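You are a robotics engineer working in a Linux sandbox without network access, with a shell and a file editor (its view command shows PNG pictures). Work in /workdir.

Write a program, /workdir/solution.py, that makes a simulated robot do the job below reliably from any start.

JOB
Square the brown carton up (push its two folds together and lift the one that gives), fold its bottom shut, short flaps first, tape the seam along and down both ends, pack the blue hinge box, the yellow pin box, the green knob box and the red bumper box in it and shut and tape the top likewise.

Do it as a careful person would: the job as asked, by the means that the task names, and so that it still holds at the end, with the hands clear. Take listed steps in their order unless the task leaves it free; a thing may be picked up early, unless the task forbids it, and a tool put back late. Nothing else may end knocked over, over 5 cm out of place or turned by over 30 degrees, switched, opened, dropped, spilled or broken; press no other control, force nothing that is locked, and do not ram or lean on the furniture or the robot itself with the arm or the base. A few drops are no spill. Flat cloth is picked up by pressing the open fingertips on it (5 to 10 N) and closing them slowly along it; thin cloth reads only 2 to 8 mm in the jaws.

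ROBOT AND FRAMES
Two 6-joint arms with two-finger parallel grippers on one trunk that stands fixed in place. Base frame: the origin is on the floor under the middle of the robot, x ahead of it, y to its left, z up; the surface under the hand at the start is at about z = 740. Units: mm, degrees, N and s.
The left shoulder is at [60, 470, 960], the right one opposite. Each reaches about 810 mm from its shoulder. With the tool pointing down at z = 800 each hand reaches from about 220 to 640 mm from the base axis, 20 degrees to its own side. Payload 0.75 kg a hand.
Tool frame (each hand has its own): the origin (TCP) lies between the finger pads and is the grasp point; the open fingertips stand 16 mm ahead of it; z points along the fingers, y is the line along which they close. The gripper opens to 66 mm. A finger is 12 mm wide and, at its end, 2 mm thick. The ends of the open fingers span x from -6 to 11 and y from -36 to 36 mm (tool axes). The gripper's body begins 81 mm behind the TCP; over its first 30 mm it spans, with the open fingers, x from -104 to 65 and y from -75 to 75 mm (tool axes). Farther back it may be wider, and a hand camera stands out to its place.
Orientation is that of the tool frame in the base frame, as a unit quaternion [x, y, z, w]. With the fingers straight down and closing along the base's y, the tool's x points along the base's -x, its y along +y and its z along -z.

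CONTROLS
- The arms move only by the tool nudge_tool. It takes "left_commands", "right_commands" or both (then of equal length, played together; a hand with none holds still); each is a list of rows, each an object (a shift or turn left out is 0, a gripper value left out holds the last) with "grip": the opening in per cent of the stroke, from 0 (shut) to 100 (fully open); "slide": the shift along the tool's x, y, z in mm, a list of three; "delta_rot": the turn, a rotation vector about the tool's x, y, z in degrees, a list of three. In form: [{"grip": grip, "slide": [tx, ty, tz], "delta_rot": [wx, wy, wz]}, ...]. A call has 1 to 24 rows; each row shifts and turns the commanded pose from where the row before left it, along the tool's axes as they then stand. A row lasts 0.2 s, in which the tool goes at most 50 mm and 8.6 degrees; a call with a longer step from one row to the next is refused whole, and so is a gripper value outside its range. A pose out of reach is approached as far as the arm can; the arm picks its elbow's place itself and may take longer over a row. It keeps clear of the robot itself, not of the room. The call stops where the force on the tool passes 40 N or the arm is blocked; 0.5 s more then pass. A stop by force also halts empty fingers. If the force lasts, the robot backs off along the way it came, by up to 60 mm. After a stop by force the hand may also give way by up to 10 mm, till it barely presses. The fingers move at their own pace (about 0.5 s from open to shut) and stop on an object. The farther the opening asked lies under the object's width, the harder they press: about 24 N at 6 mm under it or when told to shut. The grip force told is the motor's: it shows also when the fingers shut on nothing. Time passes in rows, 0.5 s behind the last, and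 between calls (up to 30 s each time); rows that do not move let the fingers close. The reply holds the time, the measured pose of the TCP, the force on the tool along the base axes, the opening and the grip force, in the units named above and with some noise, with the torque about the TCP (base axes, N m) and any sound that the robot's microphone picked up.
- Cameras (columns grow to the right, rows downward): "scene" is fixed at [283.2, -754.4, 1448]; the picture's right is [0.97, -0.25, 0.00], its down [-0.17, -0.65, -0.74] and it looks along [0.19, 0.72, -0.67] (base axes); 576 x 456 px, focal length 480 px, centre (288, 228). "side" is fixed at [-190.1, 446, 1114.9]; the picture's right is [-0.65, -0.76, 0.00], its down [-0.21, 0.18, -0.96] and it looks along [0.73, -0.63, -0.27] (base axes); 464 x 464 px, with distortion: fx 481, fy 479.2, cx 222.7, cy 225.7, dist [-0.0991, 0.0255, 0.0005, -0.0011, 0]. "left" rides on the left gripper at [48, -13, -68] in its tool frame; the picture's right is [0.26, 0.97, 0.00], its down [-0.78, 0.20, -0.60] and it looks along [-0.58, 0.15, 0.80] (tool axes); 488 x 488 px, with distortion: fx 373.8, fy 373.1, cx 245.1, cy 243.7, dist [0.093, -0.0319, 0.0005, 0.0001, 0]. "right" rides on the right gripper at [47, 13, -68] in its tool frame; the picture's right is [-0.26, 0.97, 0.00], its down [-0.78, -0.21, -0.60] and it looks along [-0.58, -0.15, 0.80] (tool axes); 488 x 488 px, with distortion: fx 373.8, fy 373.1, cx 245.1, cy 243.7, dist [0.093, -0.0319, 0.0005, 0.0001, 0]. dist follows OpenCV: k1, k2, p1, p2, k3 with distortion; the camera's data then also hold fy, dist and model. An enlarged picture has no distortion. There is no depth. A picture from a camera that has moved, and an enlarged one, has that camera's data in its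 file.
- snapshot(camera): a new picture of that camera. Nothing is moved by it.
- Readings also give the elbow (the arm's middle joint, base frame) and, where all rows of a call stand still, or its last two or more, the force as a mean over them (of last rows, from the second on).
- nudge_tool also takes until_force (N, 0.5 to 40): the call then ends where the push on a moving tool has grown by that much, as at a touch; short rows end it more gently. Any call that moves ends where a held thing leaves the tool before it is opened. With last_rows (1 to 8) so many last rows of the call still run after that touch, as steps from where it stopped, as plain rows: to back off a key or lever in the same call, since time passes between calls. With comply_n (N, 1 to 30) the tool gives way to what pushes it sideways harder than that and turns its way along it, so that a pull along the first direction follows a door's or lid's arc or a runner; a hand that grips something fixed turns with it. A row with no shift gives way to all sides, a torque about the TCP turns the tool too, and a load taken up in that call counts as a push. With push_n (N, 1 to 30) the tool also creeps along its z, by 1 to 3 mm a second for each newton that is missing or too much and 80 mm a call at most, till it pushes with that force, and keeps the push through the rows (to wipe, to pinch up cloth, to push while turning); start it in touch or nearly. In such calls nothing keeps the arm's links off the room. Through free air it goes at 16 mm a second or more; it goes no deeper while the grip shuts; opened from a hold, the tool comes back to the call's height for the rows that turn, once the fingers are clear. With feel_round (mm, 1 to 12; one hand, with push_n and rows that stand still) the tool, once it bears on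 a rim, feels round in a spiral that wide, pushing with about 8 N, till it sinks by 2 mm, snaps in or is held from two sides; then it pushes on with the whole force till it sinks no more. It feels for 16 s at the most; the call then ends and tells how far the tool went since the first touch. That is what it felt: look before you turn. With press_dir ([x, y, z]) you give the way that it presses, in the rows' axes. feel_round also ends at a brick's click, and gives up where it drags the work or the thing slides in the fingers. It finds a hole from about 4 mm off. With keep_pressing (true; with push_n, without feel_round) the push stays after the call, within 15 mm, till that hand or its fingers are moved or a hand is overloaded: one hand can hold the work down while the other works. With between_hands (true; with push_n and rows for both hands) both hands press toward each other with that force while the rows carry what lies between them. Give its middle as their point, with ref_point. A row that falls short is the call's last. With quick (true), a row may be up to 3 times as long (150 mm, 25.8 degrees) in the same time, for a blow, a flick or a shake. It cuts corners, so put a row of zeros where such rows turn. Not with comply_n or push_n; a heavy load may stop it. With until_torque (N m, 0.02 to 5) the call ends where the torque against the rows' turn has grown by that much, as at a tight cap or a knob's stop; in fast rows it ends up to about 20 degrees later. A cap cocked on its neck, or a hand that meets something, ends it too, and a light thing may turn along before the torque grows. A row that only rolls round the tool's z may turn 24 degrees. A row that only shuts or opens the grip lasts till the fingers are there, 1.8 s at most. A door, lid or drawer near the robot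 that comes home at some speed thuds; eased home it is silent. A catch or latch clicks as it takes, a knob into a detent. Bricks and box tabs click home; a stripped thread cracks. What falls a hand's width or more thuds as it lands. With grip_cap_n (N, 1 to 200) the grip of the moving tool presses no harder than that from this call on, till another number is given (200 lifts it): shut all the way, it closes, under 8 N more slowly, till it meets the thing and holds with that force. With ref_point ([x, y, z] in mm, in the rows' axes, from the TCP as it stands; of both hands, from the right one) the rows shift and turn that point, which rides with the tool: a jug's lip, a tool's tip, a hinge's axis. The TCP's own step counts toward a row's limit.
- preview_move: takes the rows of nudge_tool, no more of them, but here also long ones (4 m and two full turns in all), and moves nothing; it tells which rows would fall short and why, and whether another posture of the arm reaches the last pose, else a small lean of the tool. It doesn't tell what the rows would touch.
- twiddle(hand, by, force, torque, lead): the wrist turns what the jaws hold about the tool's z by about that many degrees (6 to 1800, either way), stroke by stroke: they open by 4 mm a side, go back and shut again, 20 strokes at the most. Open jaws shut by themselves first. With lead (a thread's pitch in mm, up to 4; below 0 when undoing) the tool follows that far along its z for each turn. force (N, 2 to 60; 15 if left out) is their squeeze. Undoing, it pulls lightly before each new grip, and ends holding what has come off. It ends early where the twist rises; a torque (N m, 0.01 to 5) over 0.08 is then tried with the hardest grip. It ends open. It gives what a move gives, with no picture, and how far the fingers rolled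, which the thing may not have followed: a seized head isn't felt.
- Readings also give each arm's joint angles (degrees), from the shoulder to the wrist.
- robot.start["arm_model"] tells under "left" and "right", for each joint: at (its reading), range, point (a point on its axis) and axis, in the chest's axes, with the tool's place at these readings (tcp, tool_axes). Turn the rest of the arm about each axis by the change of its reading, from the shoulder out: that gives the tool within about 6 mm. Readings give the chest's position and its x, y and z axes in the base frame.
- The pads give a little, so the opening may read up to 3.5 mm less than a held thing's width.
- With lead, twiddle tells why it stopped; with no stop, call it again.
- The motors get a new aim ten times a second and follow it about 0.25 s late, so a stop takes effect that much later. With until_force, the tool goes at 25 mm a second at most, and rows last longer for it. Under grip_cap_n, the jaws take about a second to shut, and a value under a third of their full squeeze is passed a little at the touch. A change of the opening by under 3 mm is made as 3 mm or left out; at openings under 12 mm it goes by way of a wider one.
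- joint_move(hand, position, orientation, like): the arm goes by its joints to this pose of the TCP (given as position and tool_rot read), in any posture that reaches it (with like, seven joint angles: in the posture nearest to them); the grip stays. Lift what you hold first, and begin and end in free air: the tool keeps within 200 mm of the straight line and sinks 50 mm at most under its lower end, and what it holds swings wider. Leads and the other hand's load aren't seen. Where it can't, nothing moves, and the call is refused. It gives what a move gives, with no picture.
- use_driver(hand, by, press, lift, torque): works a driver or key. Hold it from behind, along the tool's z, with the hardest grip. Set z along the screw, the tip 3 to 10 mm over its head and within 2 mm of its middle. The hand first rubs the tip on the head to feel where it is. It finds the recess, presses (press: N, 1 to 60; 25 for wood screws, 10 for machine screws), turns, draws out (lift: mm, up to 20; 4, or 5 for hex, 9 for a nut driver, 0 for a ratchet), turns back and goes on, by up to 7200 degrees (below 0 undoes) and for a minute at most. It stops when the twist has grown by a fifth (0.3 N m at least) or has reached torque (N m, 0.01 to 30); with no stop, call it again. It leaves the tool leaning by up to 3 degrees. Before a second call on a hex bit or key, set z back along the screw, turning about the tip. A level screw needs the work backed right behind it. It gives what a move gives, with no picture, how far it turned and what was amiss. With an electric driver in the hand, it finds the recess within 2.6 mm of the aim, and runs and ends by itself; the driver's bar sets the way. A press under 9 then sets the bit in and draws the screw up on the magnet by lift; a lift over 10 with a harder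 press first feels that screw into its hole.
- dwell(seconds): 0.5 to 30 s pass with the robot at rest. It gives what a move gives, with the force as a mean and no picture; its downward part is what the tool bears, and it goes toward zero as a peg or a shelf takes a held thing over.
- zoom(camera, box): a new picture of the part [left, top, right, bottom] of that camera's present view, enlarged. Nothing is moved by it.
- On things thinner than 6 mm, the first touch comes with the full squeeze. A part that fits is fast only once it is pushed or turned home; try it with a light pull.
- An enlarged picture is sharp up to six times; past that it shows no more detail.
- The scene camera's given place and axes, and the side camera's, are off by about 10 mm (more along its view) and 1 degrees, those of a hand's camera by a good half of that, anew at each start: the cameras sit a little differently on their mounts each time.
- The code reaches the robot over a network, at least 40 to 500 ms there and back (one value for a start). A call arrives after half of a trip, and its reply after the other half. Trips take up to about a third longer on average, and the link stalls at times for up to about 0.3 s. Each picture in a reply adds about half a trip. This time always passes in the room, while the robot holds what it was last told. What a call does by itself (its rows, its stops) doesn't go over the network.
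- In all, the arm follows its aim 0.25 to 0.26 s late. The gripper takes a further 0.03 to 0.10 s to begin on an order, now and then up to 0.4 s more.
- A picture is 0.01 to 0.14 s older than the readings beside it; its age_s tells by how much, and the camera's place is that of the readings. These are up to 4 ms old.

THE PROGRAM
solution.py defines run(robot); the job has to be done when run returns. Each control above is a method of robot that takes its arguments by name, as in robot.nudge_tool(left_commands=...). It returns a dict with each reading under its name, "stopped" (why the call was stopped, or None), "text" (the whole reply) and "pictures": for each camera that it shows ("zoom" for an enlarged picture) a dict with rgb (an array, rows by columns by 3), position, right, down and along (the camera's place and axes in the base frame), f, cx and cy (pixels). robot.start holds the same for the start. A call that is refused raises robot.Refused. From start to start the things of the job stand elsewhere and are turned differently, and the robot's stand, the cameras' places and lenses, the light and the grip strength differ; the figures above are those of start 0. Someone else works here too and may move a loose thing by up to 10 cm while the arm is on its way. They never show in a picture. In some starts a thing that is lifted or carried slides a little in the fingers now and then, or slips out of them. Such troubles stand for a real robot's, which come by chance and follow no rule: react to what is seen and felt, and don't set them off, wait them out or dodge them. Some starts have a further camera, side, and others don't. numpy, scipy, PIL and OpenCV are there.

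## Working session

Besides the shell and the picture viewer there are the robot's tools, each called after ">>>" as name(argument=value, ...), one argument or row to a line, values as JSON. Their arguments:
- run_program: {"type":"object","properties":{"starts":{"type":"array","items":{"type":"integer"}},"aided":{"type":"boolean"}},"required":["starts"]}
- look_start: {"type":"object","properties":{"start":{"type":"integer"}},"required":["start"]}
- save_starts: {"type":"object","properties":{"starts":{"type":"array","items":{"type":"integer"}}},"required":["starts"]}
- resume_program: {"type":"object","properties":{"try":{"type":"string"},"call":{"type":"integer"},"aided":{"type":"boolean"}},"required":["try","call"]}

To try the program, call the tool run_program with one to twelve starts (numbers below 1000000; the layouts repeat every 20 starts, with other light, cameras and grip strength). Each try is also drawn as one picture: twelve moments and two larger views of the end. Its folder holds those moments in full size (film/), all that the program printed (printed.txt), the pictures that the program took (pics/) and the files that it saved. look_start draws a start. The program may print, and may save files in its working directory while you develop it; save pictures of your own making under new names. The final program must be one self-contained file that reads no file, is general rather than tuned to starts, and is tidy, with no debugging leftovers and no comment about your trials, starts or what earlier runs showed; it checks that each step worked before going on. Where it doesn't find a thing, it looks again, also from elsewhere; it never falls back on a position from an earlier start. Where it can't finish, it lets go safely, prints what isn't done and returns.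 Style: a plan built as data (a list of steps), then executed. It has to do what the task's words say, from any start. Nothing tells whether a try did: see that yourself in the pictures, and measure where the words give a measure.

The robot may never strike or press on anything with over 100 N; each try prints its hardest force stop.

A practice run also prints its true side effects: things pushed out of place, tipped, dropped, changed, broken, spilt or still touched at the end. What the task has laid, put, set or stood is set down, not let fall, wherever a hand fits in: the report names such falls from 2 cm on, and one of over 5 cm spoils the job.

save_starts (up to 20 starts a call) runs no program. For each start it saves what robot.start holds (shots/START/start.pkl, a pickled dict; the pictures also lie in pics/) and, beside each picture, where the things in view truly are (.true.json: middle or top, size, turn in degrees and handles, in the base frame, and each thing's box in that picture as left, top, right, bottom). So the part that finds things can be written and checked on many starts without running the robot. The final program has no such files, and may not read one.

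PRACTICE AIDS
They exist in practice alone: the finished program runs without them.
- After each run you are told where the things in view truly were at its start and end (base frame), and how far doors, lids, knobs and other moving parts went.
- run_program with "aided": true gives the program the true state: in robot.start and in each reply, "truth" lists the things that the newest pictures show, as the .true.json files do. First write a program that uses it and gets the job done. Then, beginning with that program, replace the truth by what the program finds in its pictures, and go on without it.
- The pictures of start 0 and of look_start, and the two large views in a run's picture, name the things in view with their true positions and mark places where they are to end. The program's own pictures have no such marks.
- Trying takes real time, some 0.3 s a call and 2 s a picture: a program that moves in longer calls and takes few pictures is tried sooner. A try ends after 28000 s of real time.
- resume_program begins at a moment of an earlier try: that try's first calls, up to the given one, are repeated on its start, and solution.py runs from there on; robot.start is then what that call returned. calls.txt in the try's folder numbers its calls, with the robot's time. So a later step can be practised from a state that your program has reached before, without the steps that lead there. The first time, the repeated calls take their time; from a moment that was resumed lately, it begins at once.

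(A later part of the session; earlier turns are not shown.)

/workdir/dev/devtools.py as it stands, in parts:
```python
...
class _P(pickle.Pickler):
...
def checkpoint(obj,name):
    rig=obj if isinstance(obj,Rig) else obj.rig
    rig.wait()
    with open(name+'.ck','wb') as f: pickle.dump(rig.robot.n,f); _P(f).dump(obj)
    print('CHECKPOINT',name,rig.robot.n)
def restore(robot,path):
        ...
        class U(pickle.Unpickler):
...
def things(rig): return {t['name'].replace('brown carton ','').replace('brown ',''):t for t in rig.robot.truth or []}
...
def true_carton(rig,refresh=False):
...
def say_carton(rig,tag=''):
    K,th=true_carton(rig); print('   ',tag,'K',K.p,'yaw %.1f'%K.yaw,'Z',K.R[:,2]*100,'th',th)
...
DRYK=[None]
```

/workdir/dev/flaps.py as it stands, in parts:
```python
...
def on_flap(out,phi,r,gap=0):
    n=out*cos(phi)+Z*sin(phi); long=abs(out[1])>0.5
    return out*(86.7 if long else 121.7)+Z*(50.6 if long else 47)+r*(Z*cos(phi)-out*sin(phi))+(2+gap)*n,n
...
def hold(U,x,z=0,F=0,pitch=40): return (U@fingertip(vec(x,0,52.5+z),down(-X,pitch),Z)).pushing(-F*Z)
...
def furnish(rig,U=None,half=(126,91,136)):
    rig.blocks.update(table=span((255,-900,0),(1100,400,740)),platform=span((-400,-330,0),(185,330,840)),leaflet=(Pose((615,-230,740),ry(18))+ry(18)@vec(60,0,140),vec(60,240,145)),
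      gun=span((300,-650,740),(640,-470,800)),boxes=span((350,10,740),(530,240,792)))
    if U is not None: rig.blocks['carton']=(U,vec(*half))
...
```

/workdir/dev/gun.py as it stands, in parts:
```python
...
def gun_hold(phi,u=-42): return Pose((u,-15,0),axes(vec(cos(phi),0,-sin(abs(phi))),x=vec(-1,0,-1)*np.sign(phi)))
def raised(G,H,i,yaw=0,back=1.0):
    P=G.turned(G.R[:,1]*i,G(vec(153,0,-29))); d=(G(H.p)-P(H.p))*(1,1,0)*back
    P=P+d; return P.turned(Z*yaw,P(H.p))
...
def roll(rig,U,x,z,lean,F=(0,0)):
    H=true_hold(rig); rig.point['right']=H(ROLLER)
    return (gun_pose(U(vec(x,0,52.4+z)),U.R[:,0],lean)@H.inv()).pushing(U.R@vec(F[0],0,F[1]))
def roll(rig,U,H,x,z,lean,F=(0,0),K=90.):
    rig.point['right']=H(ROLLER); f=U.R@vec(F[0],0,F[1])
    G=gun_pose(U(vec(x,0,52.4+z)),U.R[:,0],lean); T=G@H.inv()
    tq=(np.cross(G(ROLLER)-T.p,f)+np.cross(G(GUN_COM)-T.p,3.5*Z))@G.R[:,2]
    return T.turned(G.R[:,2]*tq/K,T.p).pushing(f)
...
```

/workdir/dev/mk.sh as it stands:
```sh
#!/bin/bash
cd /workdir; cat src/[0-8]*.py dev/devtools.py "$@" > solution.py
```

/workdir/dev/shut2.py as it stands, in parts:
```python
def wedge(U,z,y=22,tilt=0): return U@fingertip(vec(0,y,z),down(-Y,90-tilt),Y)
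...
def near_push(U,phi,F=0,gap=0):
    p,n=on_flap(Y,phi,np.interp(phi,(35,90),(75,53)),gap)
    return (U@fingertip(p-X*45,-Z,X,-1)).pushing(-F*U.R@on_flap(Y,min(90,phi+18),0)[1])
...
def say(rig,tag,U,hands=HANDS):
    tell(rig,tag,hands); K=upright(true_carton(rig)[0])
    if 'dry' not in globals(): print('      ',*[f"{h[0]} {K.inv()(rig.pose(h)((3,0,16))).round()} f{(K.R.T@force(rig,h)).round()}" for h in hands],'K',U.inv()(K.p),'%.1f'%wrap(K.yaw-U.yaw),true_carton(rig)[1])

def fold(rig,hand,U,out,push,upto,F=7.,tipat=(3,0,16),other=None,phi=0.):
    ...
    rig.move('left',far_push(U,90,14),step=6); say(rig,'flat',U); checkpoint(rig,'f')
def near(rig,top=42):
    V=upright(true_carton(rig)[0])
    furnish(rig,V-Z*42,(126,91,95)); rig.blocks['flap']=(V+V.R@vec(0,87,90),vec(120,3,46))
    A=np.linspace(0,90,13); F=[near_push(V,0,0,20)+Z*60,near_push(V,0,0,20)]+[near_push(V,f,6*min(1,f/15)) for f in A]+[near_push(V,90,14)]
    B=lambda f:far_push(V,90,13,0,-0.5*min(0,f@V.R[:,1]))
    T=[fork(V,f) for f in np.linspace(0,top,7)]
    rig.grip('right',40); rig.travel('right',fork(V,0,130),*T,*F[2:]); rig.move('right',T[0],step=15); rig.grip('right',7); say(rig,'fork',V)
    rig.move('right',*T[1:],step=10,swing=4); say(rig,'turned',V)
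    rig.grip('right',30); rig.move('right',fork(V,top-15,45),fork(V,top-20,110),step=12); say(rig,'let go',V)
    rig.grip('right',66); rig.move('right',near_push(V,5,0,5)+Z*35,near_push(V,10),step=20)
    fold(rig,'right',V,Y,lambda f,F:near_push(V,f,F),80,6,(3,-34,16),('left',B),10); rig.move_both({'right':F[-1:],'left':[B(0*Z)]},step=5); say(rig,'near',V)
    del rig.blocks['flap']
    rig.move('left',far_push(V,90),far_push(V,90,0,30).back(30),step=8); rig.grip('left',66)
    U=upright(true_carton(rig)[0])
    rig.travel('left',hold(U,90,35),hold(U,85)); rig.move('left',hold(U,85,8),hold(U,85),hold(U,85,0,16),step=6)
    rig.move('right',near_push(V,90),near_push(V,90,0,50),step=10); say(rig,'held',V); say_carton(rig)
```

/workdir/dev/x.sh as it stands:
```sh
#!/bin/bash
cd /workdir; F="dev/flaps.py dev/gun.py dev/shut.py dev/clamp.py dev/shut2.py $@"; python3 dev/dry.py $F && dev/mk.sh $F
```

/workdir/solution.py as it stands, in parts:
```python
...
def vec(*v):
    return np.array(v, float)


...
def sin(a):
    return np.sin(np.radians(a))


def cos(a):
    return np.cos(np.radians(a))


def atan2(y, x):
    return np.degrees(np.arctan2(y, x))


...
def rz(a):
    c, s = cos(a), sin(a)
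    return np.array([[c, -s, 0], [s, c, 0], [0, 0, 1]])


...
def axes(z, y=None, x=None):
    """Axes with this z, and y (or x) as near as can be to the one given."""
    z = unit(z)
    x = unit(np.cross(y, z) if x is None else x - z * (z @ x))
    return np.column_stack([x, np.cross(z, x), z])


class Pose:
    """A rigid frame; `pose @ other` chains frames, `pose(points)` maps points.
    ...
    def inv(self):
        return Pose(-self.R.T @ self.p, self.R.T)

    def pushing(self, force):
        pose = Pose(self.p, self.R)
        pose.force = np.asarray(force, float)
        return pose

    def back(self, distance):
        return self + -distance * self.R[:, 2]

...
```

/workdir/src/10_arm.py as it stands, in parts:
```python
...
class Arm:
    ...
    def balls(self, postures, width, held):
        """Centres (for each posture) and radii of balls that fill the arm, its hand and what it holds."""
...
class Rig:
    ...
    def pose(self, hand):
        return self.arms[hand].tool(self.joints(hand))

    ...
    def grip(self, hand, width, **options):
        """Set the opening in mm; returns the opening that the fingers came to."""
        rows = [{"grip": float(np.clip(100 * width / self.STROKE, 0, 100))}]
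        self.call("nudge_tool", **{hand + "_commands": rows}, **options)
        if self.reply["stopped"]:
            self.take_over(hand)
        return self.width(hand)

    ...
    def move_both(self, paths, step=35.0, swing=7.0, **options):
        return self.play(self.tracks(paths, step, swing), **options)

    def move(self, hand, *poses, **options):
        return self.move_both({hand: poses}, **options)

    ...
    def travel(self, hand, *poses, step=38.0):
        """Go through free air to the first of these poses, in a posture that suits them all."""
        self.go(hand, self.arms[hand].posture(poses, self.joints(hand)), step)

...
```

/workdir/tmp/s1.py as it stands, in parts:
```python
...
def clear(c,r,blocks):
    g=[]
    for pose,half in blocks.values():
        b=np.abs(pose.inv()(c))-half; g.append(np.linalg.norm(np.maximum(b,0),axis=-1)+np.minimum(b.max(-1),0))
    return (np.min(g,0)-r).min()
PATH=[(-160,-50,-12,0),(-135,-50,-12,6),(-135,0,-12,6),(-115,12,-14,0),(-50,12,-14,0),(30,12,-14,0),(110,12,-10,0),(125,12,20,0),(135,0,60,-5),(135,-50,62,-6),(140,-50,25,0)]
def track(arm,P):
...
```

>>> resume_program(
  try="059_start17",
  call=81,
  aided=true,
)

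```text
start 17: the program crashed; ended at 199 s after 17 calls; force stops 0; side effects: spares carton front bottom is still touched; spares carton back bottom is still touched; picture: runs/060_start17/film.png
truly, at the start (base frame, mm): brown carton middle [440.0, -150.0, 742.0], turned -90.0 degrees; blue hinge box middle [395.0, 180.0, 769.0], turned -90.0 degrees; brown carton inside top [395.0, -150.0, 828.0], turned -90.0 degrees; yellow pin box middle [395.0, 65.0, 764.0], turned -90.0 degrees; green knob box middle [485.0, 180.0, 769.0], turned -90.0 degrees; red bumper box middle [485.0, 65.0, 761.0], turned -90.0 degrees; spares board middle [440.0, 125.0, 744.0], turned -90.0 degrees; brown carton left bottom flap middle [350.0, -115.0, 749.0], turned to 0.0 degrees (shut 90.0, open 0.0); brown carton front bottom flap middle [346.0, -150.0, 742.0], turned to 0.0 degrees (shut 90.0, open 0.0); brown carton left wall middle [440.0, -115.0, 749.0], turned to 2.0 degrees (shut 90.0, open 0.0); brown carton back bottom flap middle [346.0, -320.0, 752.0], turned to 0.0 degrees (shut 90.0, open 0.0); brown carton back wall middle [440.0, -320.0, 752.0], turned to 178.0 degrees (shut 90.0, open 0.0); brown carton right bottom flap middle [350.0, -355.0, 745.0], turned to -0.0 degrees (shut 90.0, open 0.0); brown carton left top flap middle [530.0, -115.0, 749.0], turned to 0.0 degrees (shut 90.0, open 0.0); brown carton front top flap middle [534.0, -150.0, 742.0], turned to 0.0 degrees (shut 90.0, open 0.0); brown carton right wall middle [440.0, -355.0, 745.0], turned to 2.0 degrees (shut 90.0, open 0.0)
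truly, at the end (base frame, mm): brown carton middle [352.0, -224.0, 875.0], turned -47.0 degrees; blue hinge box middle [395.0, 180.0, 769.0], turned -90.0 degrees; brown carton inside top [416.0, -165.0, 918.0], turned -47.0 degrees; yellow pin box middle [395.0, 65.0, 764.0], turned -90.0 degrees; green knob box middle [485.0, 180.0, 769.0], turned -90.0 degrees; red bumper box middle [485.0, 65.0, 761.0], turned -90.0 degrees; brown carton left bottom flap middle [364.0, -109.0, 920.0], turned to 90.0 degrees (shut 90.0, open 0.0); brown carton front bottom flap middle [375.0, -204.0, 957.0], turned to 42.6 degrees (shut 90.0, open 0.0); brown carton right bottom flap middle [472.0, -224.0, 920.0], turned to 90.0 degrees (shut 90.0, open 0.0); brown carton back bottom flap middle [451.0, -138.0, 923.0], turned to 90.3 degrees (shut 90.0, open 0.0); brown carton left wall middle [335.0, -77.0, 874.0], turned to 88.6 degrees (shut 90.0, open 0.0); brown carton right wall middle [500.0, -257.0, 874.0], turned to 88.6 degrees (shut 90.0, open 0.0); brown carton back wall middle [483.0, -110.0, 872.0], turned to 91.4 degrees (shut 90.0, open 0.0); brown carton left top flap middle [334.0, -78.0, 784.0], turned to -0.0 degrees (shut 90.0, open 0.0); brown carton back top flap middle [472.0, -119.0, 781.0], turned to 17.9 degrees (shut 90.0, open 0.0); brown carton right top flap middle [499.0, -257.0, 784.0], turned to 0.1 degrees (shut 90.0, open 0.0)
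truly, parts that move: brown carton left bottom flap turns from 90 (shut) to 0 (open) degrees: 0 at the start, 0 to 93.2 on the way, 90 at the end; brown carton front bottom flap turns from 90 (shut) to 0 (open) degrees: 0 at the start, -0.1 to 43.3 on the way, 42.6 at the end; brown carton left wall turns from 90 (shut) to 0 (open) degrees: 2 at the start, 2 to 88.8 on the way, 88.6 at the end; brown carton back bottom flap turns from 90 (shut) to 0 (open) degrees: 0 at the start, -0.1 to 90.3 on the way, 90.3 at the end; brown carton back wall turns from 90 (shut) to 0 (open) degrees: 178 at the start, 91.2 to 178 on the way, 91.4 at the end; brown carton right bottom flap turns from 90 (shut) to 0 (open) degrees: -0 at the start, -0 to 97.2 on the way, 90 at the end; brown carton left top flap turns from 90 (shut) to 0 (open) degrees: 0 at the start, 0 to 0 on the way, -0 at the end; brown carton front top flap turns from 90 (shut) to 0 (open) degrees: 0 at the start, -10.6 to 3.2 on the way, -10.6 at the end
#85 fork L e[-3,-3,5] f[-2,5,-12] w0.0 R e[0,-2,-2] f[2,2,0] w6.4 | [323,-250,876] y-48.0 t90 
       l [ 57. -33.  58.] f[  5.  -2. -12.] r [-47.  88.  87.] f[ 0. -3. -0.] K [0. 0. 0.] 0.0 88.7
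#86 turned L e[-3,-2,5] f[-3,7,-11] w0.0 R e[1,-2,4] f[-1,0,-6] w8.4 | [331,-243,876] y-48.0 t90 bt9 fb30
       l [ 57. -23.  58.] f[  7.  -2. -11.] r [-47.  72.  83.] f[ 1.  0. -6.] K [  0.1 -10.3  -0.3] 0.2 88.7
#88 let go L e[-3,-2,5] f[-3,6,-12] w0.0 R e[0,0,2] f[1,0,-3] w30.4 | [331,-243,876] y-48.0 t90 bt9 fb12
       l [ 57. -22.  58.] f[  7.  -2. -12.] r [-44.  56. 155.] f[-1. -1. -3.] K [ -0.2 -10.8  -0.3] 0.1 88.7
     fold goal 25 now 27 r 73 F 6.0 bb90 bt10 fb19 lb90 rb90 [ -0.  -11.4  -0.4]
     fold goal 42 now 42 r 70 F 5.4 bb90 bt9 fb24 ft-4 lb90 rb90 [ -0.  -25.2  -0.3]
     fold goal 57 now 55 r 64 F 5.0 bb90 bt13 fb31 ft-7 lb90 rb90 [  0.1 -30.6  -1. ]
     fold goal 70 now 65 r 58 F 5.2 bb90 bt17 fb34 ft-11 lb90 rb90 [  0.  -36.9  -2.3]
     fold goal 80 now 72 r 54 F 5.5 bb90 bt18 fb36 lb90 rb90 [  0.1 -38.7  -2.7]
     fold goal 84 now 74 r 53 F 6.5 bb90 bt18 fb41 lb90 rb90 [  0.1 -38.7  -2.7]
     fold goal 84 now 75 r 54 F 7.6 bb90 bt18 fb43 lb90 rb90 [  0.1 -38.8  -2.7]
     fold goal 84 now 76 r 52 F 8.6 bb90 bt18 fb43 lb90 rb90 [  0.1 -38.8  -2.7]
Traceback (most recent call last):
  File "solution.py", line 975, in run
    rig=restore(robot,'059_start17/f'); DRYK[0]=Pose((387,-192,876),rz(132)); near(rig); checkpoint(rig,'a')
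                                                                              ~~~~^^^^^
  File "solution.py", line 968, in near
    fold(rig,'right',V,Y,lambda f,F:near_push(V,f,F),80,6,(3,-34,16),('left',B),10); rig.move_both({'right':F[-1:],'left':[B(0*Z)]},step=5); say(rig,'near',V)
    ~~~~^^^^^^^^^^^^^^^^^^^^^^^^^^^^^^^^^^^^^^^^^^^^^^^^^^^^^^^^^^^^^^^^^^^^^^^^^^^
  File "solution.py", line 943, in fold
    raise Failed('flap')
<run_path>.Failed: flap
```

```bash
cd /workdir
python3 - <<'E'
s=open('dev/shut2.py').read()
s=s[:s.index('def near(')]
s+='''
VEE=axes((-0.71,0.36,-0.6),y=vec(0,0.857,0.515))
def far_push(U,phi,F=0,gap=0,side=0,steep=0):
    p,n=on_flap(-Y,phi,np.interp(phi,(45,90),(72,56)),gap)
    return (U@Pose(p+X*55-VEE@vec(3,34,16),VEE)).pushing(U.R@(-F*on_flap(-Y,min(90,phi+steep),0)[1]+side*Y))
def brief(rig,U):
    if 'dry' not in globals(): print(*[f"{''.join(w[0] for w in n.split()[:2])}{t['now']:.0f}" for n,t in sorted(things(rig).items()) if 'now' in t and 'flap' in n and 2<abs(t['now'])],U.inv()(true_carton(rig)[0].p))
def shut(rig,U):
    rig.grip('left',66); N=[far_push(U,0,0,25)]+[far_push(U,f) for f in np.linspace(0,90,7)]
    rig.travel('left',*N); rig.move('left',far_push(U,0),step=8)
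    phi=fold(rig,'left',U,-Y,lambda f,F:far_push(U,f,F),48,tipat=(3,34,16))
    rig.move('left',far_push(U,phi,5,steep=20),step=5)
    rig.grip('right',40); rig.move('right',wedge(U,45,14,4),wedge(U,175,14,4),step=15); say(rig,'out',U)
    fold(rig,'left',U,-Y,lambda f,F:far_push(U,f,F,steep=20),82,8,phi=phi,tipat=(3,34,16))
    rig.move('left',far_push(U,90,11,0,1),step=6); say(rig,'flat',U); checkpoint(rig,'f')
def near(rig,U):
    def felt():
        dy=U.inv()(rig.pose('left')((3,-34,16)))[1]+90.5
        print('   felt %.1f'%dy,end=' '); return U+U.R[:,1]*dy
    V=felt()
    furnish(rig,V-Z*42,(126,91,95)); rig.blocks['flap']=(V+V.R@vec(0,87,90),vec(120,3,46))
    F=[near_push(V,0,0,22)+Z*50,near_push(V,0,0,22)]+[near_push(V,f) for f in np.linspace(0,90,7)]
    rig.grip('right',66); rig.travel('right',*F); rig.move('right',*F[1:3],step=10)
    phi,force=0,6.
    for i in range(12):
        goal=min(phi+15,90); path=[near_push(V,f,force*min(1,f/10)) for f in np.linspace(phi,goal,4)[1:]]
        rig.move_both({'right':path,'left':[far_push(U,90,11,0,1.5-p.force@U.R[:,1]) for p in path]},step=7)
        V=felt(); p=V.inv()(rig.pose('right')((3,-34,16))); phi=atan2(88.7-p[1],p[2]-50.6)
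        if 'dry' in globals(): phi=goal
        print(f'goal {goal:.0f} now {phi:.0f} r {np.hypot(86.7-p[1],p[2]-50.6):.0f} F {force:.1f}',end=' '); brief(rig,U)
        if phi>=80: break
        force=float(np.clip(force+np.clip((goal-phi-3)*0.1,-1,1),5,11)); phi=max(phi,0)
    rig.move_both({'right':[near_push(V,90,16)],'left':[far_push(U,90,8,0,1)]},step=5); say(rig,'near',U); V=felt()
    del rig.blocks['flap']
    rig.move('left',far_push(V,90),far_push(V,90,0,25)-V.R[:,1]*20,far_push(V,90,0,60)-V.R[:,1]*20,step=10); say(rig,'free',U)
    rig.travel('left',hold(V,90,35),hold(V,85)); rig.move('left',hold(V,85,8),hold(V,85),hold(V,85,0,16),step=6)
    rig.move('right',near_push(V,90),near_push(V,90,0,50),step=10); say(rig,'held',U); say_carton(rig)
'''
open('dev/shut2.py','w').write(s)
E
cat > dev/e36.py <<'E'
def run(robot):
    rig=restore(robot,'057_start17/w'); DRYK[0]=Pose((385,-185,876),rz(130)); U=Pose((388,-189,876),rz(129.3)); shut(rig,U); near(rig,U); checkpoint(rig,'a')
E
dev/x.sh dev/e36.py
```

```text
out l[-53, 35, 72, 138, -30, 13] m29 c18 s30 r[41, 9, 77, 0, 90, 1] m37 c23 s66
flat l[-54, 38, 75, 129, -25, 23] m32 c74 s25
   felt 1.5    felt 1.5 goal 15 now 15 r 75 F 6.0    felt 1.5 goal 30 now 30 r 75 F 5.7    felt 1.5 goal 45 now 45 r 71 F 5.4    felt 1.5 goal 60 now 60 r 65 F 5.1    felt 1.5 goal 75 now 75 r 59 F 5.0    felt 1.5 goal 90 now 90 r 53 F 5.0 near l[-54, 38, 75, 129, -25, 23] m32 c69 s25 r[34, 17, 89, 0, 74, 85] m36 c-7 s74
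   felt 1.5 free l[-52, 34, 71, 139, -32, 13] m32 c47 s24
held l[-70, 34, 78, 38, 25, 132] m37 c33 s2 r[34, 15, 83, 0, 82, 85] m45 c83 s74
```

```bash
cd /workdir && sed -i "s/ shut(rig,U); near/ rig.move('left',rig.aimed('left').back(25)); shut(rig,U); near/" dev/e36.py && dev/x.sh dev/e36.py >/dev/null
```

```text
(no output)
```

>>> resume_program(
  try="057_start17",
  call=69,
  aided=true,
)

```text
start 17: the program ran to its end; ended at 205 s after 32 calls; force stops 0; side effects: spares carton back bottom is still touched; spares carton front bottom is still touched; picture: runs/061_start17/film.png
truly, at the start (base frame, mm): brown carton middle [440.0, -150.0, 742.0], turned -90.0 degrees; blue hinge box middle [395.0, 180.0, 769.0], turned -90.0 degrees; brown carton inside top [395.0, -150.0, 828.0], turned -90.0 degrees; yellow pin box middle [395.0, 65.0, 764.0], turned -90.0 degrees; green knob box middle [485.0, 180.0, 769.0], turned -90.0 degrees; red bumper box middle [485.0, 65.0, 761.0], turned -90.0 degrees; spares board middle [440.0, 125.0, 744.0], turned -90.0 degrees; brown carton left bottom flap middle [350.0, -115.0, 749.0], turned to 0.0 degrees (shut 90.0, open 0.0); brown carton front bottom flap middle [346.0, -150.0, 742.0], turned to 0.0 degrees (shut 90.0, open 0.0); brown carton left wall middle [440.0, -115.0, 749.0], turned to 2.0 degrees (shut 90.0, open 0.0); brown carton back bottom flap middle [346.0, -320.0, 752.0], turned to 0.0 degrees (shut 90.0, open 0.0); brown carton back wall middle [440.0, -320.0, 752.0], turned to 178.0 degrees (shut 90.0, open 0.0); brown carton right bottom flap middle [350.0, -355.0, 745.0], turned to -0.0 degrees (shut 90.0, open 0.0); brown carton left top flap middle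 [530.0, -115.0, 749.0], turned to 0.0 degrees (shut 90.0, open 0.0); brown carton front top flap middle [534.0, -150.0, 742.0], turned to 0.0 degrees (shut 90.0, open 0.0); brown carton right wall middle [440.0, -355.0, 745.0], turned to 2.0 degrees (shut 90.0, open 0.0)
truly, at the end (base frame, mm): brown carton middle [318.0, -253.0, 876.0], turned -49.0 degrees; blue hinge box middle [395.0, 180.0, 769.0], turned -90.0 degrees; brown carton inside top [384.0, -197.0, 921.0], turned -49.0 degrees; yellow pin box middle [395.0, 65.0, 764.0], turned -90.0 degrees; brown carton left bottom flap middle [333.0, -139.0, 923.0], turned to 90.0 degrees (shut 90.0, open 0.0); brown carton left wall middle [306.0, -106.0, 876.0], turned to 88.7 degrees (shut 90.0, open 0.0); brown carton right bottom flap middle [437.0, -257.0, 923.0], turned to 90.0 degrees (shut 90.0, open 0.0); brown carton back bottom flap middle [420.0, -171.0, 927.0], turned to 90.3 degrees (shut 90.0, open 0.0); brown carton front bottom flap middle [351.0, -225.0, 927.0], turned to 90.3 degrees (shut 90.0, open 0.0); brown carton right wall middle [465.0, -290.0, 876.0], turned to 88.7 degrees (shut 90.0, open 0.0); brown carton back wall middle [452.0, -143.0, 876.0], turned to 91.3 degrees (shut 90.0, open 0.0); brown carton left top flap middle [306.0, -106.0, 786.0], turned to 0.0 degrees (shut 90.0, open 0.0); brown carton front top flap middle [320.0, -252.0, 783.0], turned to 2.8 degrees (shut 90.0, open 0.0); brown carton back top flap middle [453.0, -143.0, 783.0], turned to -0.5 degrees (shut 90.0, open 0.0); brown carton right top flap middle [465.0, -290.0, 787.0], turned to -0.0 degrees (shut 90.0, open 0.0); spares board middle [440.0, 125.0, 744.0], turned -90.0 degrees
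truly, parts that move: brown carton left bottom flap turns from 90 (shut) to 0 (open) degrees: 0 at the start, 0 to 92.9 on the way, 90 at the end; brown carton front bottom flap turns from 90 (shut) to 0 (open) degrees: 0 at the start, -0.1 to 90.3 on the way, 90.3 at the end; brown carton left wall turns from 90 (shut) to 0 (open) degrees: 2 at the start, 2 to 88.7 on the way, 88.7 at the end; brown carton back bottom flap turns from 90 (shut) to 0 (open) degrees: 0 at the start, -0.1 to 90.3 on the way, 90.3 at the end; brown carton back wall turns from 90 (shut) to 0 (open) degrees: 178 at the start, 91.3 to 178 on the way, 91.3 at the end; brown carton right bottom flap turns from 90 (shut) to 0 (open) degrees: -0 at the start, -0 to 96.8 on the way, 90 at the end; brown carton left top flap turns from 90 (shut) to 0 (open) degrees: 0 at the start, 0 to 0 on the way, 0 at the end; brown carton front top flap turns from 90 (shut) to 0 (open) degrees: 0 at the start, 0 to 7.7 on the way, 2.8 at the end
     fold goal 15 now 18 r 72 F 7.0 bb16 lb92 rb96 [-5.4  3.8  0.9]
     fold goal 33 now 33 r 72 F 6.3 bb32 lb93 rb96 [-6.2  4.8  0.3]
     fold goal 48 now 43 r 67 F 6.0 bb44 lb93 rb96 [-6.1  4.9  0.3]
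     fold goal 52 now 51 r 66 F 6.4 bb53 lb93 rb97 [-5.6  4.6  0.3]
#81 out L e[1,2,-2] f[-4,3,-6] w66.0 R e[2,-2,1] f[1,2,-1] w40.4 | [320,-252,876] y-49.0 t90 bb52 lb86 rb89
       l [ 58. -72.  76.] f[ 4.  1. -6.] r [  2.   8. 175.] f[ 1. -2. -1.] K [-5.   5.7  0.3] 2.1 88.2
     fold goal 66 now 67 r 65 F 8.0 bb71 lb88 rb89 [-5.2  4.9  0.6]
     fold goal 82 now 83 r 59 F 7.5 bb90 ft3 lb90 rb90 [-5.4  6.8  0.3]
#84 flat L e[-2,-2,4] f[1,-3,-14] w66.0 R e[2,-2,2] f[3,3,-4] w40.4 | [319,-253,876] y-49.0 t90 
       l [ 58. -66.  39.] f[ -3.   1. -14.] r [  3.   7. 177.] f[ 1. -4. -4.] K [-5.4  6.8  0.3] 2.1 88.1
CHECKPOINT f 85
   felt 4.3    felt 4.2 goal 15 now 15 r 72 F 6.0 bb90 fb17 ft3 lb90 rb90 [-5.4  6.7  0.3]
   felt 4.1 goal 30 now 30 r 71 F 5.7 bb90 fb32 ft3 lb90 rb90 [-5.4  6.7  0.3]
   felt 3.9 goal 45 now 45 r 71 F 5.4 bb90 fb47 ft3 lb90 rb90 [-5.6  6.5  0.3]
   felt 4.2 goal 60 now 59 r 65 F 5.1 bb90 fb61 lb90 rb90 [-5.5  6.7  0.3]
   felt 4.5 goal 74 now 74 r 60 F 5.0 bb90 fb76 lb90 rb90 [-5.3  6.8  0.3]
   felt 7.5 goal 89 now 85 r 59 F 5.0 bb90 bt-3 fb87 lb90 rb90 [-5.7 10.5  0.3]
#95 near L e[-7,-5,4] f[-4,8,-4] w66.0 R e[1,1,0] f[-1,0,-16] w65.1 | [313,-258,876] y-49.0 t90 
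       l [ 59. -67.  39.] f[ 9. -2. -4.] r [-40.  -8.  52.] f[  1.   1. -16.] K [-5.5 14.5  0.1] 1.5 88.7
   felt 10.8 #96 free L e[-1,0,-6] f[-4,8,0] w66.0 R e[1,0,0] f[-1,0,-15] w65.5 | [313,-258,876] y-49.0 t90 bt-5 ft8
       l [ 59. -85.  89.] f[ 9. -2. -0.] r [-40.  -7.  52.] f[  0.   1. -15.] K [-5.5 15.1  0.1] 1.4 88.7
#100 held L e[-2,-3,6] f[1,0,-15] w66.0 R e[1,1,-1] f[1,1,-2] w66.0 | [318,-253,876] y-49.0 t90 
       l [89.  4. 58.] f[ -1.  -1. -15.] r [-40.   2. 101.] f[ 0. -2. -2.] K [-5.2  7.9  0.3] 1.5 88.7
     K [ 385.2 -198.   876.3] yaw 130.8 Z [  -0.1    0.1 -100. ] th 88.7
CHECKPOINT a 101
```

```bash
cd /workdir; sed -n '/^def run/,$p' dev/e24.py | cut -c1-260; echo ----; sed -n '/^def run/,$p' dev/e28.py | cut -c1-260; echo ---; cat tmp/s1.py | cut -c1-240; cat runs/038_start17/printed.txt | cut -c1-200 | head -30
```

```text
def run(robot):
    rig=restore(robot,'037_start17/a')
    U=upright(true_carton(rig)[0]); furnish(rig,U-Z*42,(126,91,95))
    G=Pose((470,-550,769),rz(10))
    H=gun_hold(70)
    path=[raised(G,H,i,y)+Z*dz for i,y,dz in((0,0,0),(10,0,0),(20,0,0),(30,5,0),(40,10,0),(48,22,0),(55,35,0),(65,60,0),(72,75,45))]
    P=[p@H for p in path]
    rig.grip('right',50)
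    rig.travel('right',P[0].back(90),*P); rig.move('right',P[0].back(30)); rig.settle(['right']); tell(rig,more=['red tape gun'])
    print(things(rig).get('red tape gun'))
    rig.move('right',P[0],step=10); rig.grip('right',0); rig.wait(); tell(rig); say_gun(rig)
    com=H.inv()(GUN_COM)
    rig.load['right']=(2.0,np.zeros(3))
    rig.move('right',*P[1:5],step=12,swing=4); tell(rig); say_gun(rig)
    rig.move('right',*P[5:8],step=12,swing=5); tell(rig); say_gun(rig)
    rig.load['right']=(3.5,com); del rig.blocks['gun']
    rig.held['right']=[np.c_[H.inv()(GUN_BALLS[:,:3]),GUN_BALLS[:,3]]]
    rig.move('right',*P[8:],step=15,swing=6); tell(rig); say_gun(rig)
    t=U.R[:,0]
    q=rig.arms['right'].joints(gun_pose(U(vec(-230,0,0)),t,0)@H,vec(40,-20,130,-70,50,-90)); print(q)
    print([round(float(np.cross(P_.R@com,-3.5*Z)@P_.R[:,1])) for P_ in map(rig.arms['right'].tool,np.linspace(rig.joints('right'),q,9))])
    rig.go('right',q,20); tell(rig); say_gun(rig)
    for lean in (55,10):
        rig.move('right',gun_pose(U(vec(-230,0,120*(lean==55))),t,lean)@H); tell(rig); say_gun(rig)
    shot(rig,'right','h0'); shot(rig,'scene','s0')
    checkpoint(rig,'a')
----
def run(robot):
    rig=restore(robot,'040_start17/a')
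    U=upright(true_carton(rig)[0]); H=true_hold(rig); H=H.turned(H.R[:,2]*0,np.zeros(3))
    H=gun_hold(69.3,-49.5); H=(H+vec(0,-5,2)).inv(); r=lambda *a:roll(rig,U,H,*a); L=-14
    A=rig.aimed('left'); rig.move('left',A+Z*15,A+Z*60+Y*120); tell(rig,U=U)
    rig.go('left',PARKED['left'])
    for x in (0,60,112):
        rig.move('right',r(x,12,L,(2,-9)),step=8); tell(rig,x,U=U)
    U=upright(true_carton(rig)[0])
    shot(rig,'scene','s0',U(vec(60,0,40)),150)
    checkpoint(rig,'a')
    for i,(x,z) in enumerate(((135,14),(175,5),(178,-30),(178,-55),(178,-80))):
        rig.move('right',r(x,z,L),step=6); tell(rig,x,U=U)
        if i: shot(rig,'scene',f's{i}',U(vec(120,0,20)),130)
    rig.move('right',r(220,-60,L),r(220,40,L),step=10); tell(rig,x,U=U)
    shot(rig,'scene','s5',U(vec(120,0,20)),130)
    checkpoint(rig,'b')
---
exec(open('/workdir/dev/off.py').read()); exec(open('/workdir/dev/flaps.py').read()); exec(open('/workdir/dev/gun.py').read())
import itertools
rig=off_rig(17)
for a in rig.arms.values(): a.zero=np.zeros(6)
L,R=rig.arms['left'],rig.arms['right']
blocks=dict(table=span((255,-900,0),(1100,400,740)),platform=span((-400,-330,0),(185,330,840)),
   leaflet=(Pose((615,-230,740),ry(18))+ry(18)@vec(60,0,140),vec(60,240,145)))
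def clear(c,r,blocks):
    g=[]
    for pose,half in blocks.values():
        b=np.abs(pose.inv()(c))-half; g.append(np.linalg.norm(np.maximum(b,0),axis=-1)+np.minimum(b.max(-1),0))
    return (np.min(g,0)-r).min()
PATH=[(-160,-50,-12,0),(-135,-50,-12,6),(-135,0,-12,6),(-115,12,-14,0),(-50,12,-14,0),(30,12,-14,0),(110,12,-10,0),(125,12,20,0),(135,0,60,-5),(135,-50,62,-6),(140,-50,25,0)]
def track(arm,P):
    best=None
    q0=arm.joints(P[0])
    if q0 is None: return None,-99
    for q in (wrap(q0),wrap(q0*(1,1,1,1,-1,1)+(0,0,0,180,0,180))):
        Q=[q]
        for a,b in zip(P,P[1:]):
            for s in(.33,.66,1):
                q=arm.joints(a.toward(b,s),q)
                if q is None: return None,-99
            Q.append(q)
        m=min(arm.margin(q) for q in Q)
        if best is None or m>best[1]: best=(np.array(Q),m)
    return best
def slack(arm,Q): return min(606-norm(arm.links(q)[1]-arm.shoulder) for q in Q)
def evaluate(th,xc,yc,phi):
    H=gun_hold(phi,-46).inv(); held=[np.c_[H(GUN_BALLS[:,:3]),GUN_BALLS[:,3]-4]]; out=[]
    for zc in (876,795):
        U=Pose((xc,yc,zc),rz(th))
        P=[roll(rig,U,H,x,z,l,(F,0)) for x,z,l,F in PATH]
        Q,m=track(R,P)
        if m<3: return None
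        c,r=R.balls(Q,22,held); cl=clear(c,r,blocks); sing=np.abs(Q[1:10,4]).min()
        # left, side hold
        best=(-99,)
        for xs,ps,pitch,cam in itertools.product((-20,30,80),(20,45,70),(30,45,60),(0,)):
            Pl=U@fingertip(vec(xs,-66,52.4),down(-X*cos(ps)+Y*sin(ps),pitch),Z); q,ml=track(L,[Pl])
            if ml<5: continue
            cl_,rl=L.balls(q,0,[]); gap=(cdist(cl_[0],c[4:].reshape(-1,3))-rl[:,None]-np.tile(r,len(c)-4)).min()
            s=min(gap,clear(cl_,rl,blocks),slack(L,q)*1.5)
            if s>best[0]: best=(round(s),xs,ps,pitch,round(gap),round(slack(L,q)))
        q,mh=track(L,[hold(U,70,0,0,40)]); 
        if mh<5: return None
        out.append((round(m),round(slack(R,Q)),round(cl),round(sing),round(slack(L,q)),best))
    return out
if __name__=='__main__':
  res=[]
  for th,xc,yc,phi in itertools.product((105,120,130,140,150,165),(370,400,430),(-210,-160,-110,-60),(-45,-55,-65,-90)):
    o=evaluate(th,xc,yc,phi)
    if o: res.append((min(min(a[1],a[2]*2,a[4],a[5][0]*2,a[0]*4,a[3]*3) for a in o),th,xc,yc,phi,o))
  for r in sorted(res,reverse=True)[:22]: print(str(r).replace(' ',''))
#83  L[381,-109,942] e[-2,-4,5] f[0,1,-13] w66 R[420,-573,795] e[-1,1,-2] f[3,0,4] w50 | carton [307,-172,876] y-89.0 t90 | red tape gun [470,-550,769] y10.0 t0 bb90 bt1 fb90 ft-2 lb90 rb90 rw88
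{'name': 'red tape gun', 'centre': [470.0, -550.0, 769.0], 'size': [307.0, 125.0, 58.0], 'yaw': 10.0, 'tilt': 0, 'foot_top_z': [740.0, 798.0], 'handles': [[381.0, -583.0, 769.0]]}
#86  L[382,-109,942] e[-2,-4,5] f[0,1,-13] w66 R[429,-572,769] e[-2,0,0] f[7,-1,-1] w22 | carton [307,-172,876] y-89.0 t90 bb90 bt1 fb90 ft-2 lb90 rb90 rw88
     hold [-44.8 -14.6  -0.2] phi 70.3 roller [ 620.4 -571.1  768.8] []
#87  L[382,-109,942] e[-2,-4,5] f[0,1,-13] w66 R[428,-573,885] e[-3,-1,-2] f[1,1,2] w22 | carton [307,-172,876] y-89.0 t90 bb90 bt1 fb90 ft-2 lb90 rb90 rw88
     hold [-44.3 -14.6  -0.1] phi 70.3 roller [ 574.  -551.7  764.4] []
#88  L[382,-109,942] e[-2,-4,5] f[-1,3,-13] w66 R[430,-571,925] e[-1,1,-4] f[5,-1,-3] w22 | carton [307,-172,876] y-89.0 t90 bb90 bt1 fb90 ft-2 lb90 rb90 rw88
     hold [-43.3 -14.7   1.8] phi 70.3 roller [ 482.8 -507.   755.3] []
#89  L[382,-109,942] e[-2,-4,5] f[-1,3,-13] w66 R[429,-570,976] e[-2,2,-3] f[5,-2,-1] w22 | carton [307,-172,876] y-89.0 t90 bb90 bt1 fb90 ft-2 lb90 rb90 rw88
     hold [-43.1 -15.9   2.2] phi 70.5 roller [ 460.  -514.4  798.1] []
[ 11.8 -35.1 146.5 -96.3   9.9 -80. ]
[80, 76, 67, 54, 39, 25, 12, 4, 0]
#91  L[382,-109,942] e[-2,-4,5] f[-1,3,-12] w66 R[401,-434,1062] e[1,0,0] f[26,4,3] w22 | carton [307,-172,876] y-89.0 t90 bb90 bt1 fb90 ft-2 lb90 rb90 rw88
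     hold [-46.2 -19.8   2.4] phi 67.0 roller [ 412.2 -408.9  872.2] []
#92  L[382,-109,942] e[-2,-4,5] f[-1,3,-12] w66 R[396,-268,1127] e[0,1,-1] f[0,0,5] w22 | carton [307,-172,876] y-89.0 t90 bb90 bt1 fb90 ft-2 lb90 rb90 rw88
     hold [-48.3 -19.1   4. ] phi 67.6 roller [ 410.5 -410.1  996.8] []
#93  L[382,-109,942] e[-2,-4,5] f[-1,3,-12] w66 R[399,-401,1066] e[0,1,1] f[39,6,-1] w22 | carton [307,-172,876] y-89.0 t90 bb90 bt1 fb90 ft-2 lb90 rb90 rw88
     hold [-46.  -19.3   2.7] phi 67.6 roller [ 408.9 -408.5  874.5] []
CHECKPOINT a 96
```

```bash
cd /workdir && cat dev/off.py | cut -c1-200 | head -12; ls cal/*.pk; cat > tmp/s5.py <<'E'
exec(open('/workdir/tmp/s1.py').read().split("if __name__")[0])
def way(G,H,turn_to,delay):
    out=[]
    for i in (0,10,20,30,40,48,55,62,70):
        out.append(raised(G,H,i,turn_to*np.clip((i-delay)/(70-delay),0,1)))
    return out
def hang(p,psi,H):
    R=axes(vec(cos(psi),sin(psi),0),x=-Z); return Pose(p-R@H.p,R)
U=Pose((385,-190,876),rz(130))
for phi in (-45,-55,-65):
  H=gun_hold(phi)
  for gx,gy,gyaw in ((470,-550,10),(440,-520,-15),(500,-580,25),(440,-580,-15),(500,-520,25)):
    G=Pose((gx,gy,769),rz(gyaw)); res=[]
    for t,d in itertools.product((-100,-80,-60,-40,-20,0,20,40,60,80,100),(0,20,40)):
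        W=way(G,H,t,d); P=[w@H for w in W]; psi=gyaw+t; end=220 if t>0 else -140
        p0=P[-1].p+Z*70; T=[roll(rig,U,H.inv(),x,z,l,(F,0)) for x,z,l,F in PATH]; p1=T[0].p-U.R[:,0]*30
        A=[hang(p0+(p1-p0)*s,psi+(end-psi)*(s*.9+.1),H)@H for s in np.linspace(0,1,7)]
        Q,m=track(R,[P[0].back(90)]+P+A+T)
        if Q is None: continue
        c,r=R.balls(Q,22,[]); 
        res.append((round(m),round(np.abs(Q[:,4]).min()),round(clear(c[:,8:],r[8:],blocks)),t,d,Q[1].round().astype(int).tolist()))
    print(phi,gx,gy,gyaw,sorted(res,key=lambda r:-min(r[0],r[1]))[:2])
E
python3 tmp/s5.py
```

```text
import glob,sys
for f in sorted(glob.glob('/workdir/src/[0-8]*.py'))+['/workdir/dev/devtools.py']: exec(compile(open(f).read(),f,'exec'))
class FakeRobot:
    Refused=Exception
    def __init__(s,n): s.start=pickle.load(open(f'/workdir/shots/{n%20}/start.pkl','rb'))
def off_rig(n):
    rig=Rig(FakeRobot(n)); f=f'/workdir/cal/{n}.pk'
    if os.path.exists(f):
        for h,(z,p,R) in pickle.load(open(f,'rb')).items(): rig.arms[h].zero=z; rig.arms[h].mount=Pose(p,R)
    return rig
def ortho(v,z,x0,x1,y0,y1,res=1.0,grid=50,F=None):
    xs=np.arange(x1,x0,-res); ys=np.arange(y1,y0,-res)
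cal/17.pk
-45 470 -550 10 [(29, 28, 40, 100, 0, [-29, 27, 138, 129, 35, 16]), (29, 27, 40, 80, 0, [-29, 27, 138, 129, 35, 16])]
-45 440 -520 -15 [(6, 18, 40, -100, 0, [-5, 24, 151, -169, 41, -1]), (6, 12, 40, -100, 20, [-5, 24, 151, -169, 41, -1])]
-45 500 -580 25 [(31, 29, 40, 40, 0, [-36, 33, 121, 90, 38, 38]), (31, 29, 40, 40, 20, [-36, 33, 121, 90, 38, 38])]
-45 440 -580 -15 [(2, 12, 40, 20, 0, [-21, 25, 149, 173, 38, 1]), (2, 13, 40, 40, 0, [-21, 25, 149, 173, 38, 1])]
-45 500 -520 25 [(31, 30, 40, 40, 0, [-27, 30, 128, 105, 35, 30]), (31, 28, 40, 60, 0, [-27, 30, 128, 105, 35, 30])]
-55 470 -550 10 [(26, 18, 65, 40, 0, [-25, 24, 135, 112, 21, 37]), (26, 18, 65, 40, 20, [-25, 24, 135, 112, 21, 37])]
-55 440 -520 -15 [(9, 8, 65, -100, 0, [-6, 19, 147, -166, 21, -6]), (9, 8, 65, -80, 0, [-6, 19, 147, -166, 21, -6])]
-55 500 -580 25 [(23, 18, 65, 20, 0, [-32, 30, 118, 72, 30, 59]), (23, 18, 65, 20, 20, [-32, 30, 118, 72, 30, 59])]
-55 440 -580 -15 [(4, 6, 65, 20, 0, [-20, 20, 144, 171, 19, 4]), (4, 6, 65, 40, 0, [-20, 20, 144, 171, 19, 4])]
-55 500 -520 25 [(32, 18, 65, 40, 0, [-23, 28, 125, 85, 25, 54]), (32, 18, 65, 40, 20, [-23, 28, 125, 85, 25, 54])]
-65 470 -550 10 [(-95, 12, 76, -100, 0, [-22, 22, 129, -116, -14, -92]), (-95, 12, 76, -100, 20, [-22, 22, 129, -116, -14, -92])]
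-65 440 -520 -15 [(18, 5, 76, -100, 0, [-7, 17, 141, -134, 5, -39]), (18, 5, 76, -80, 0, [-7, 17, 141, -134, 5, -39])]
-65 500 -580 25 [(-95, 12, 76, -100, 0, [-28, 29, 114, -134, -28, -92]), (-95, 12, 76, -100, 20, [-28, 29, 114, -134, -28, -92])]
-65 440 -580 -15 [(-95, 3, 76, -100, 0, [-20, 18, 138, -231, 3, 47]), (-95, 3, 76, -100, 20, [-20, 18, 138, -231, 3, 47])]
-65 500 -520 25 [(-95, 12, 76, -100, 0, [-19, 27, 120, -129, -22, -90]), (-95, 12, 76, -100, 20, [-19, 27, 120, -129, -22, -90])]
```

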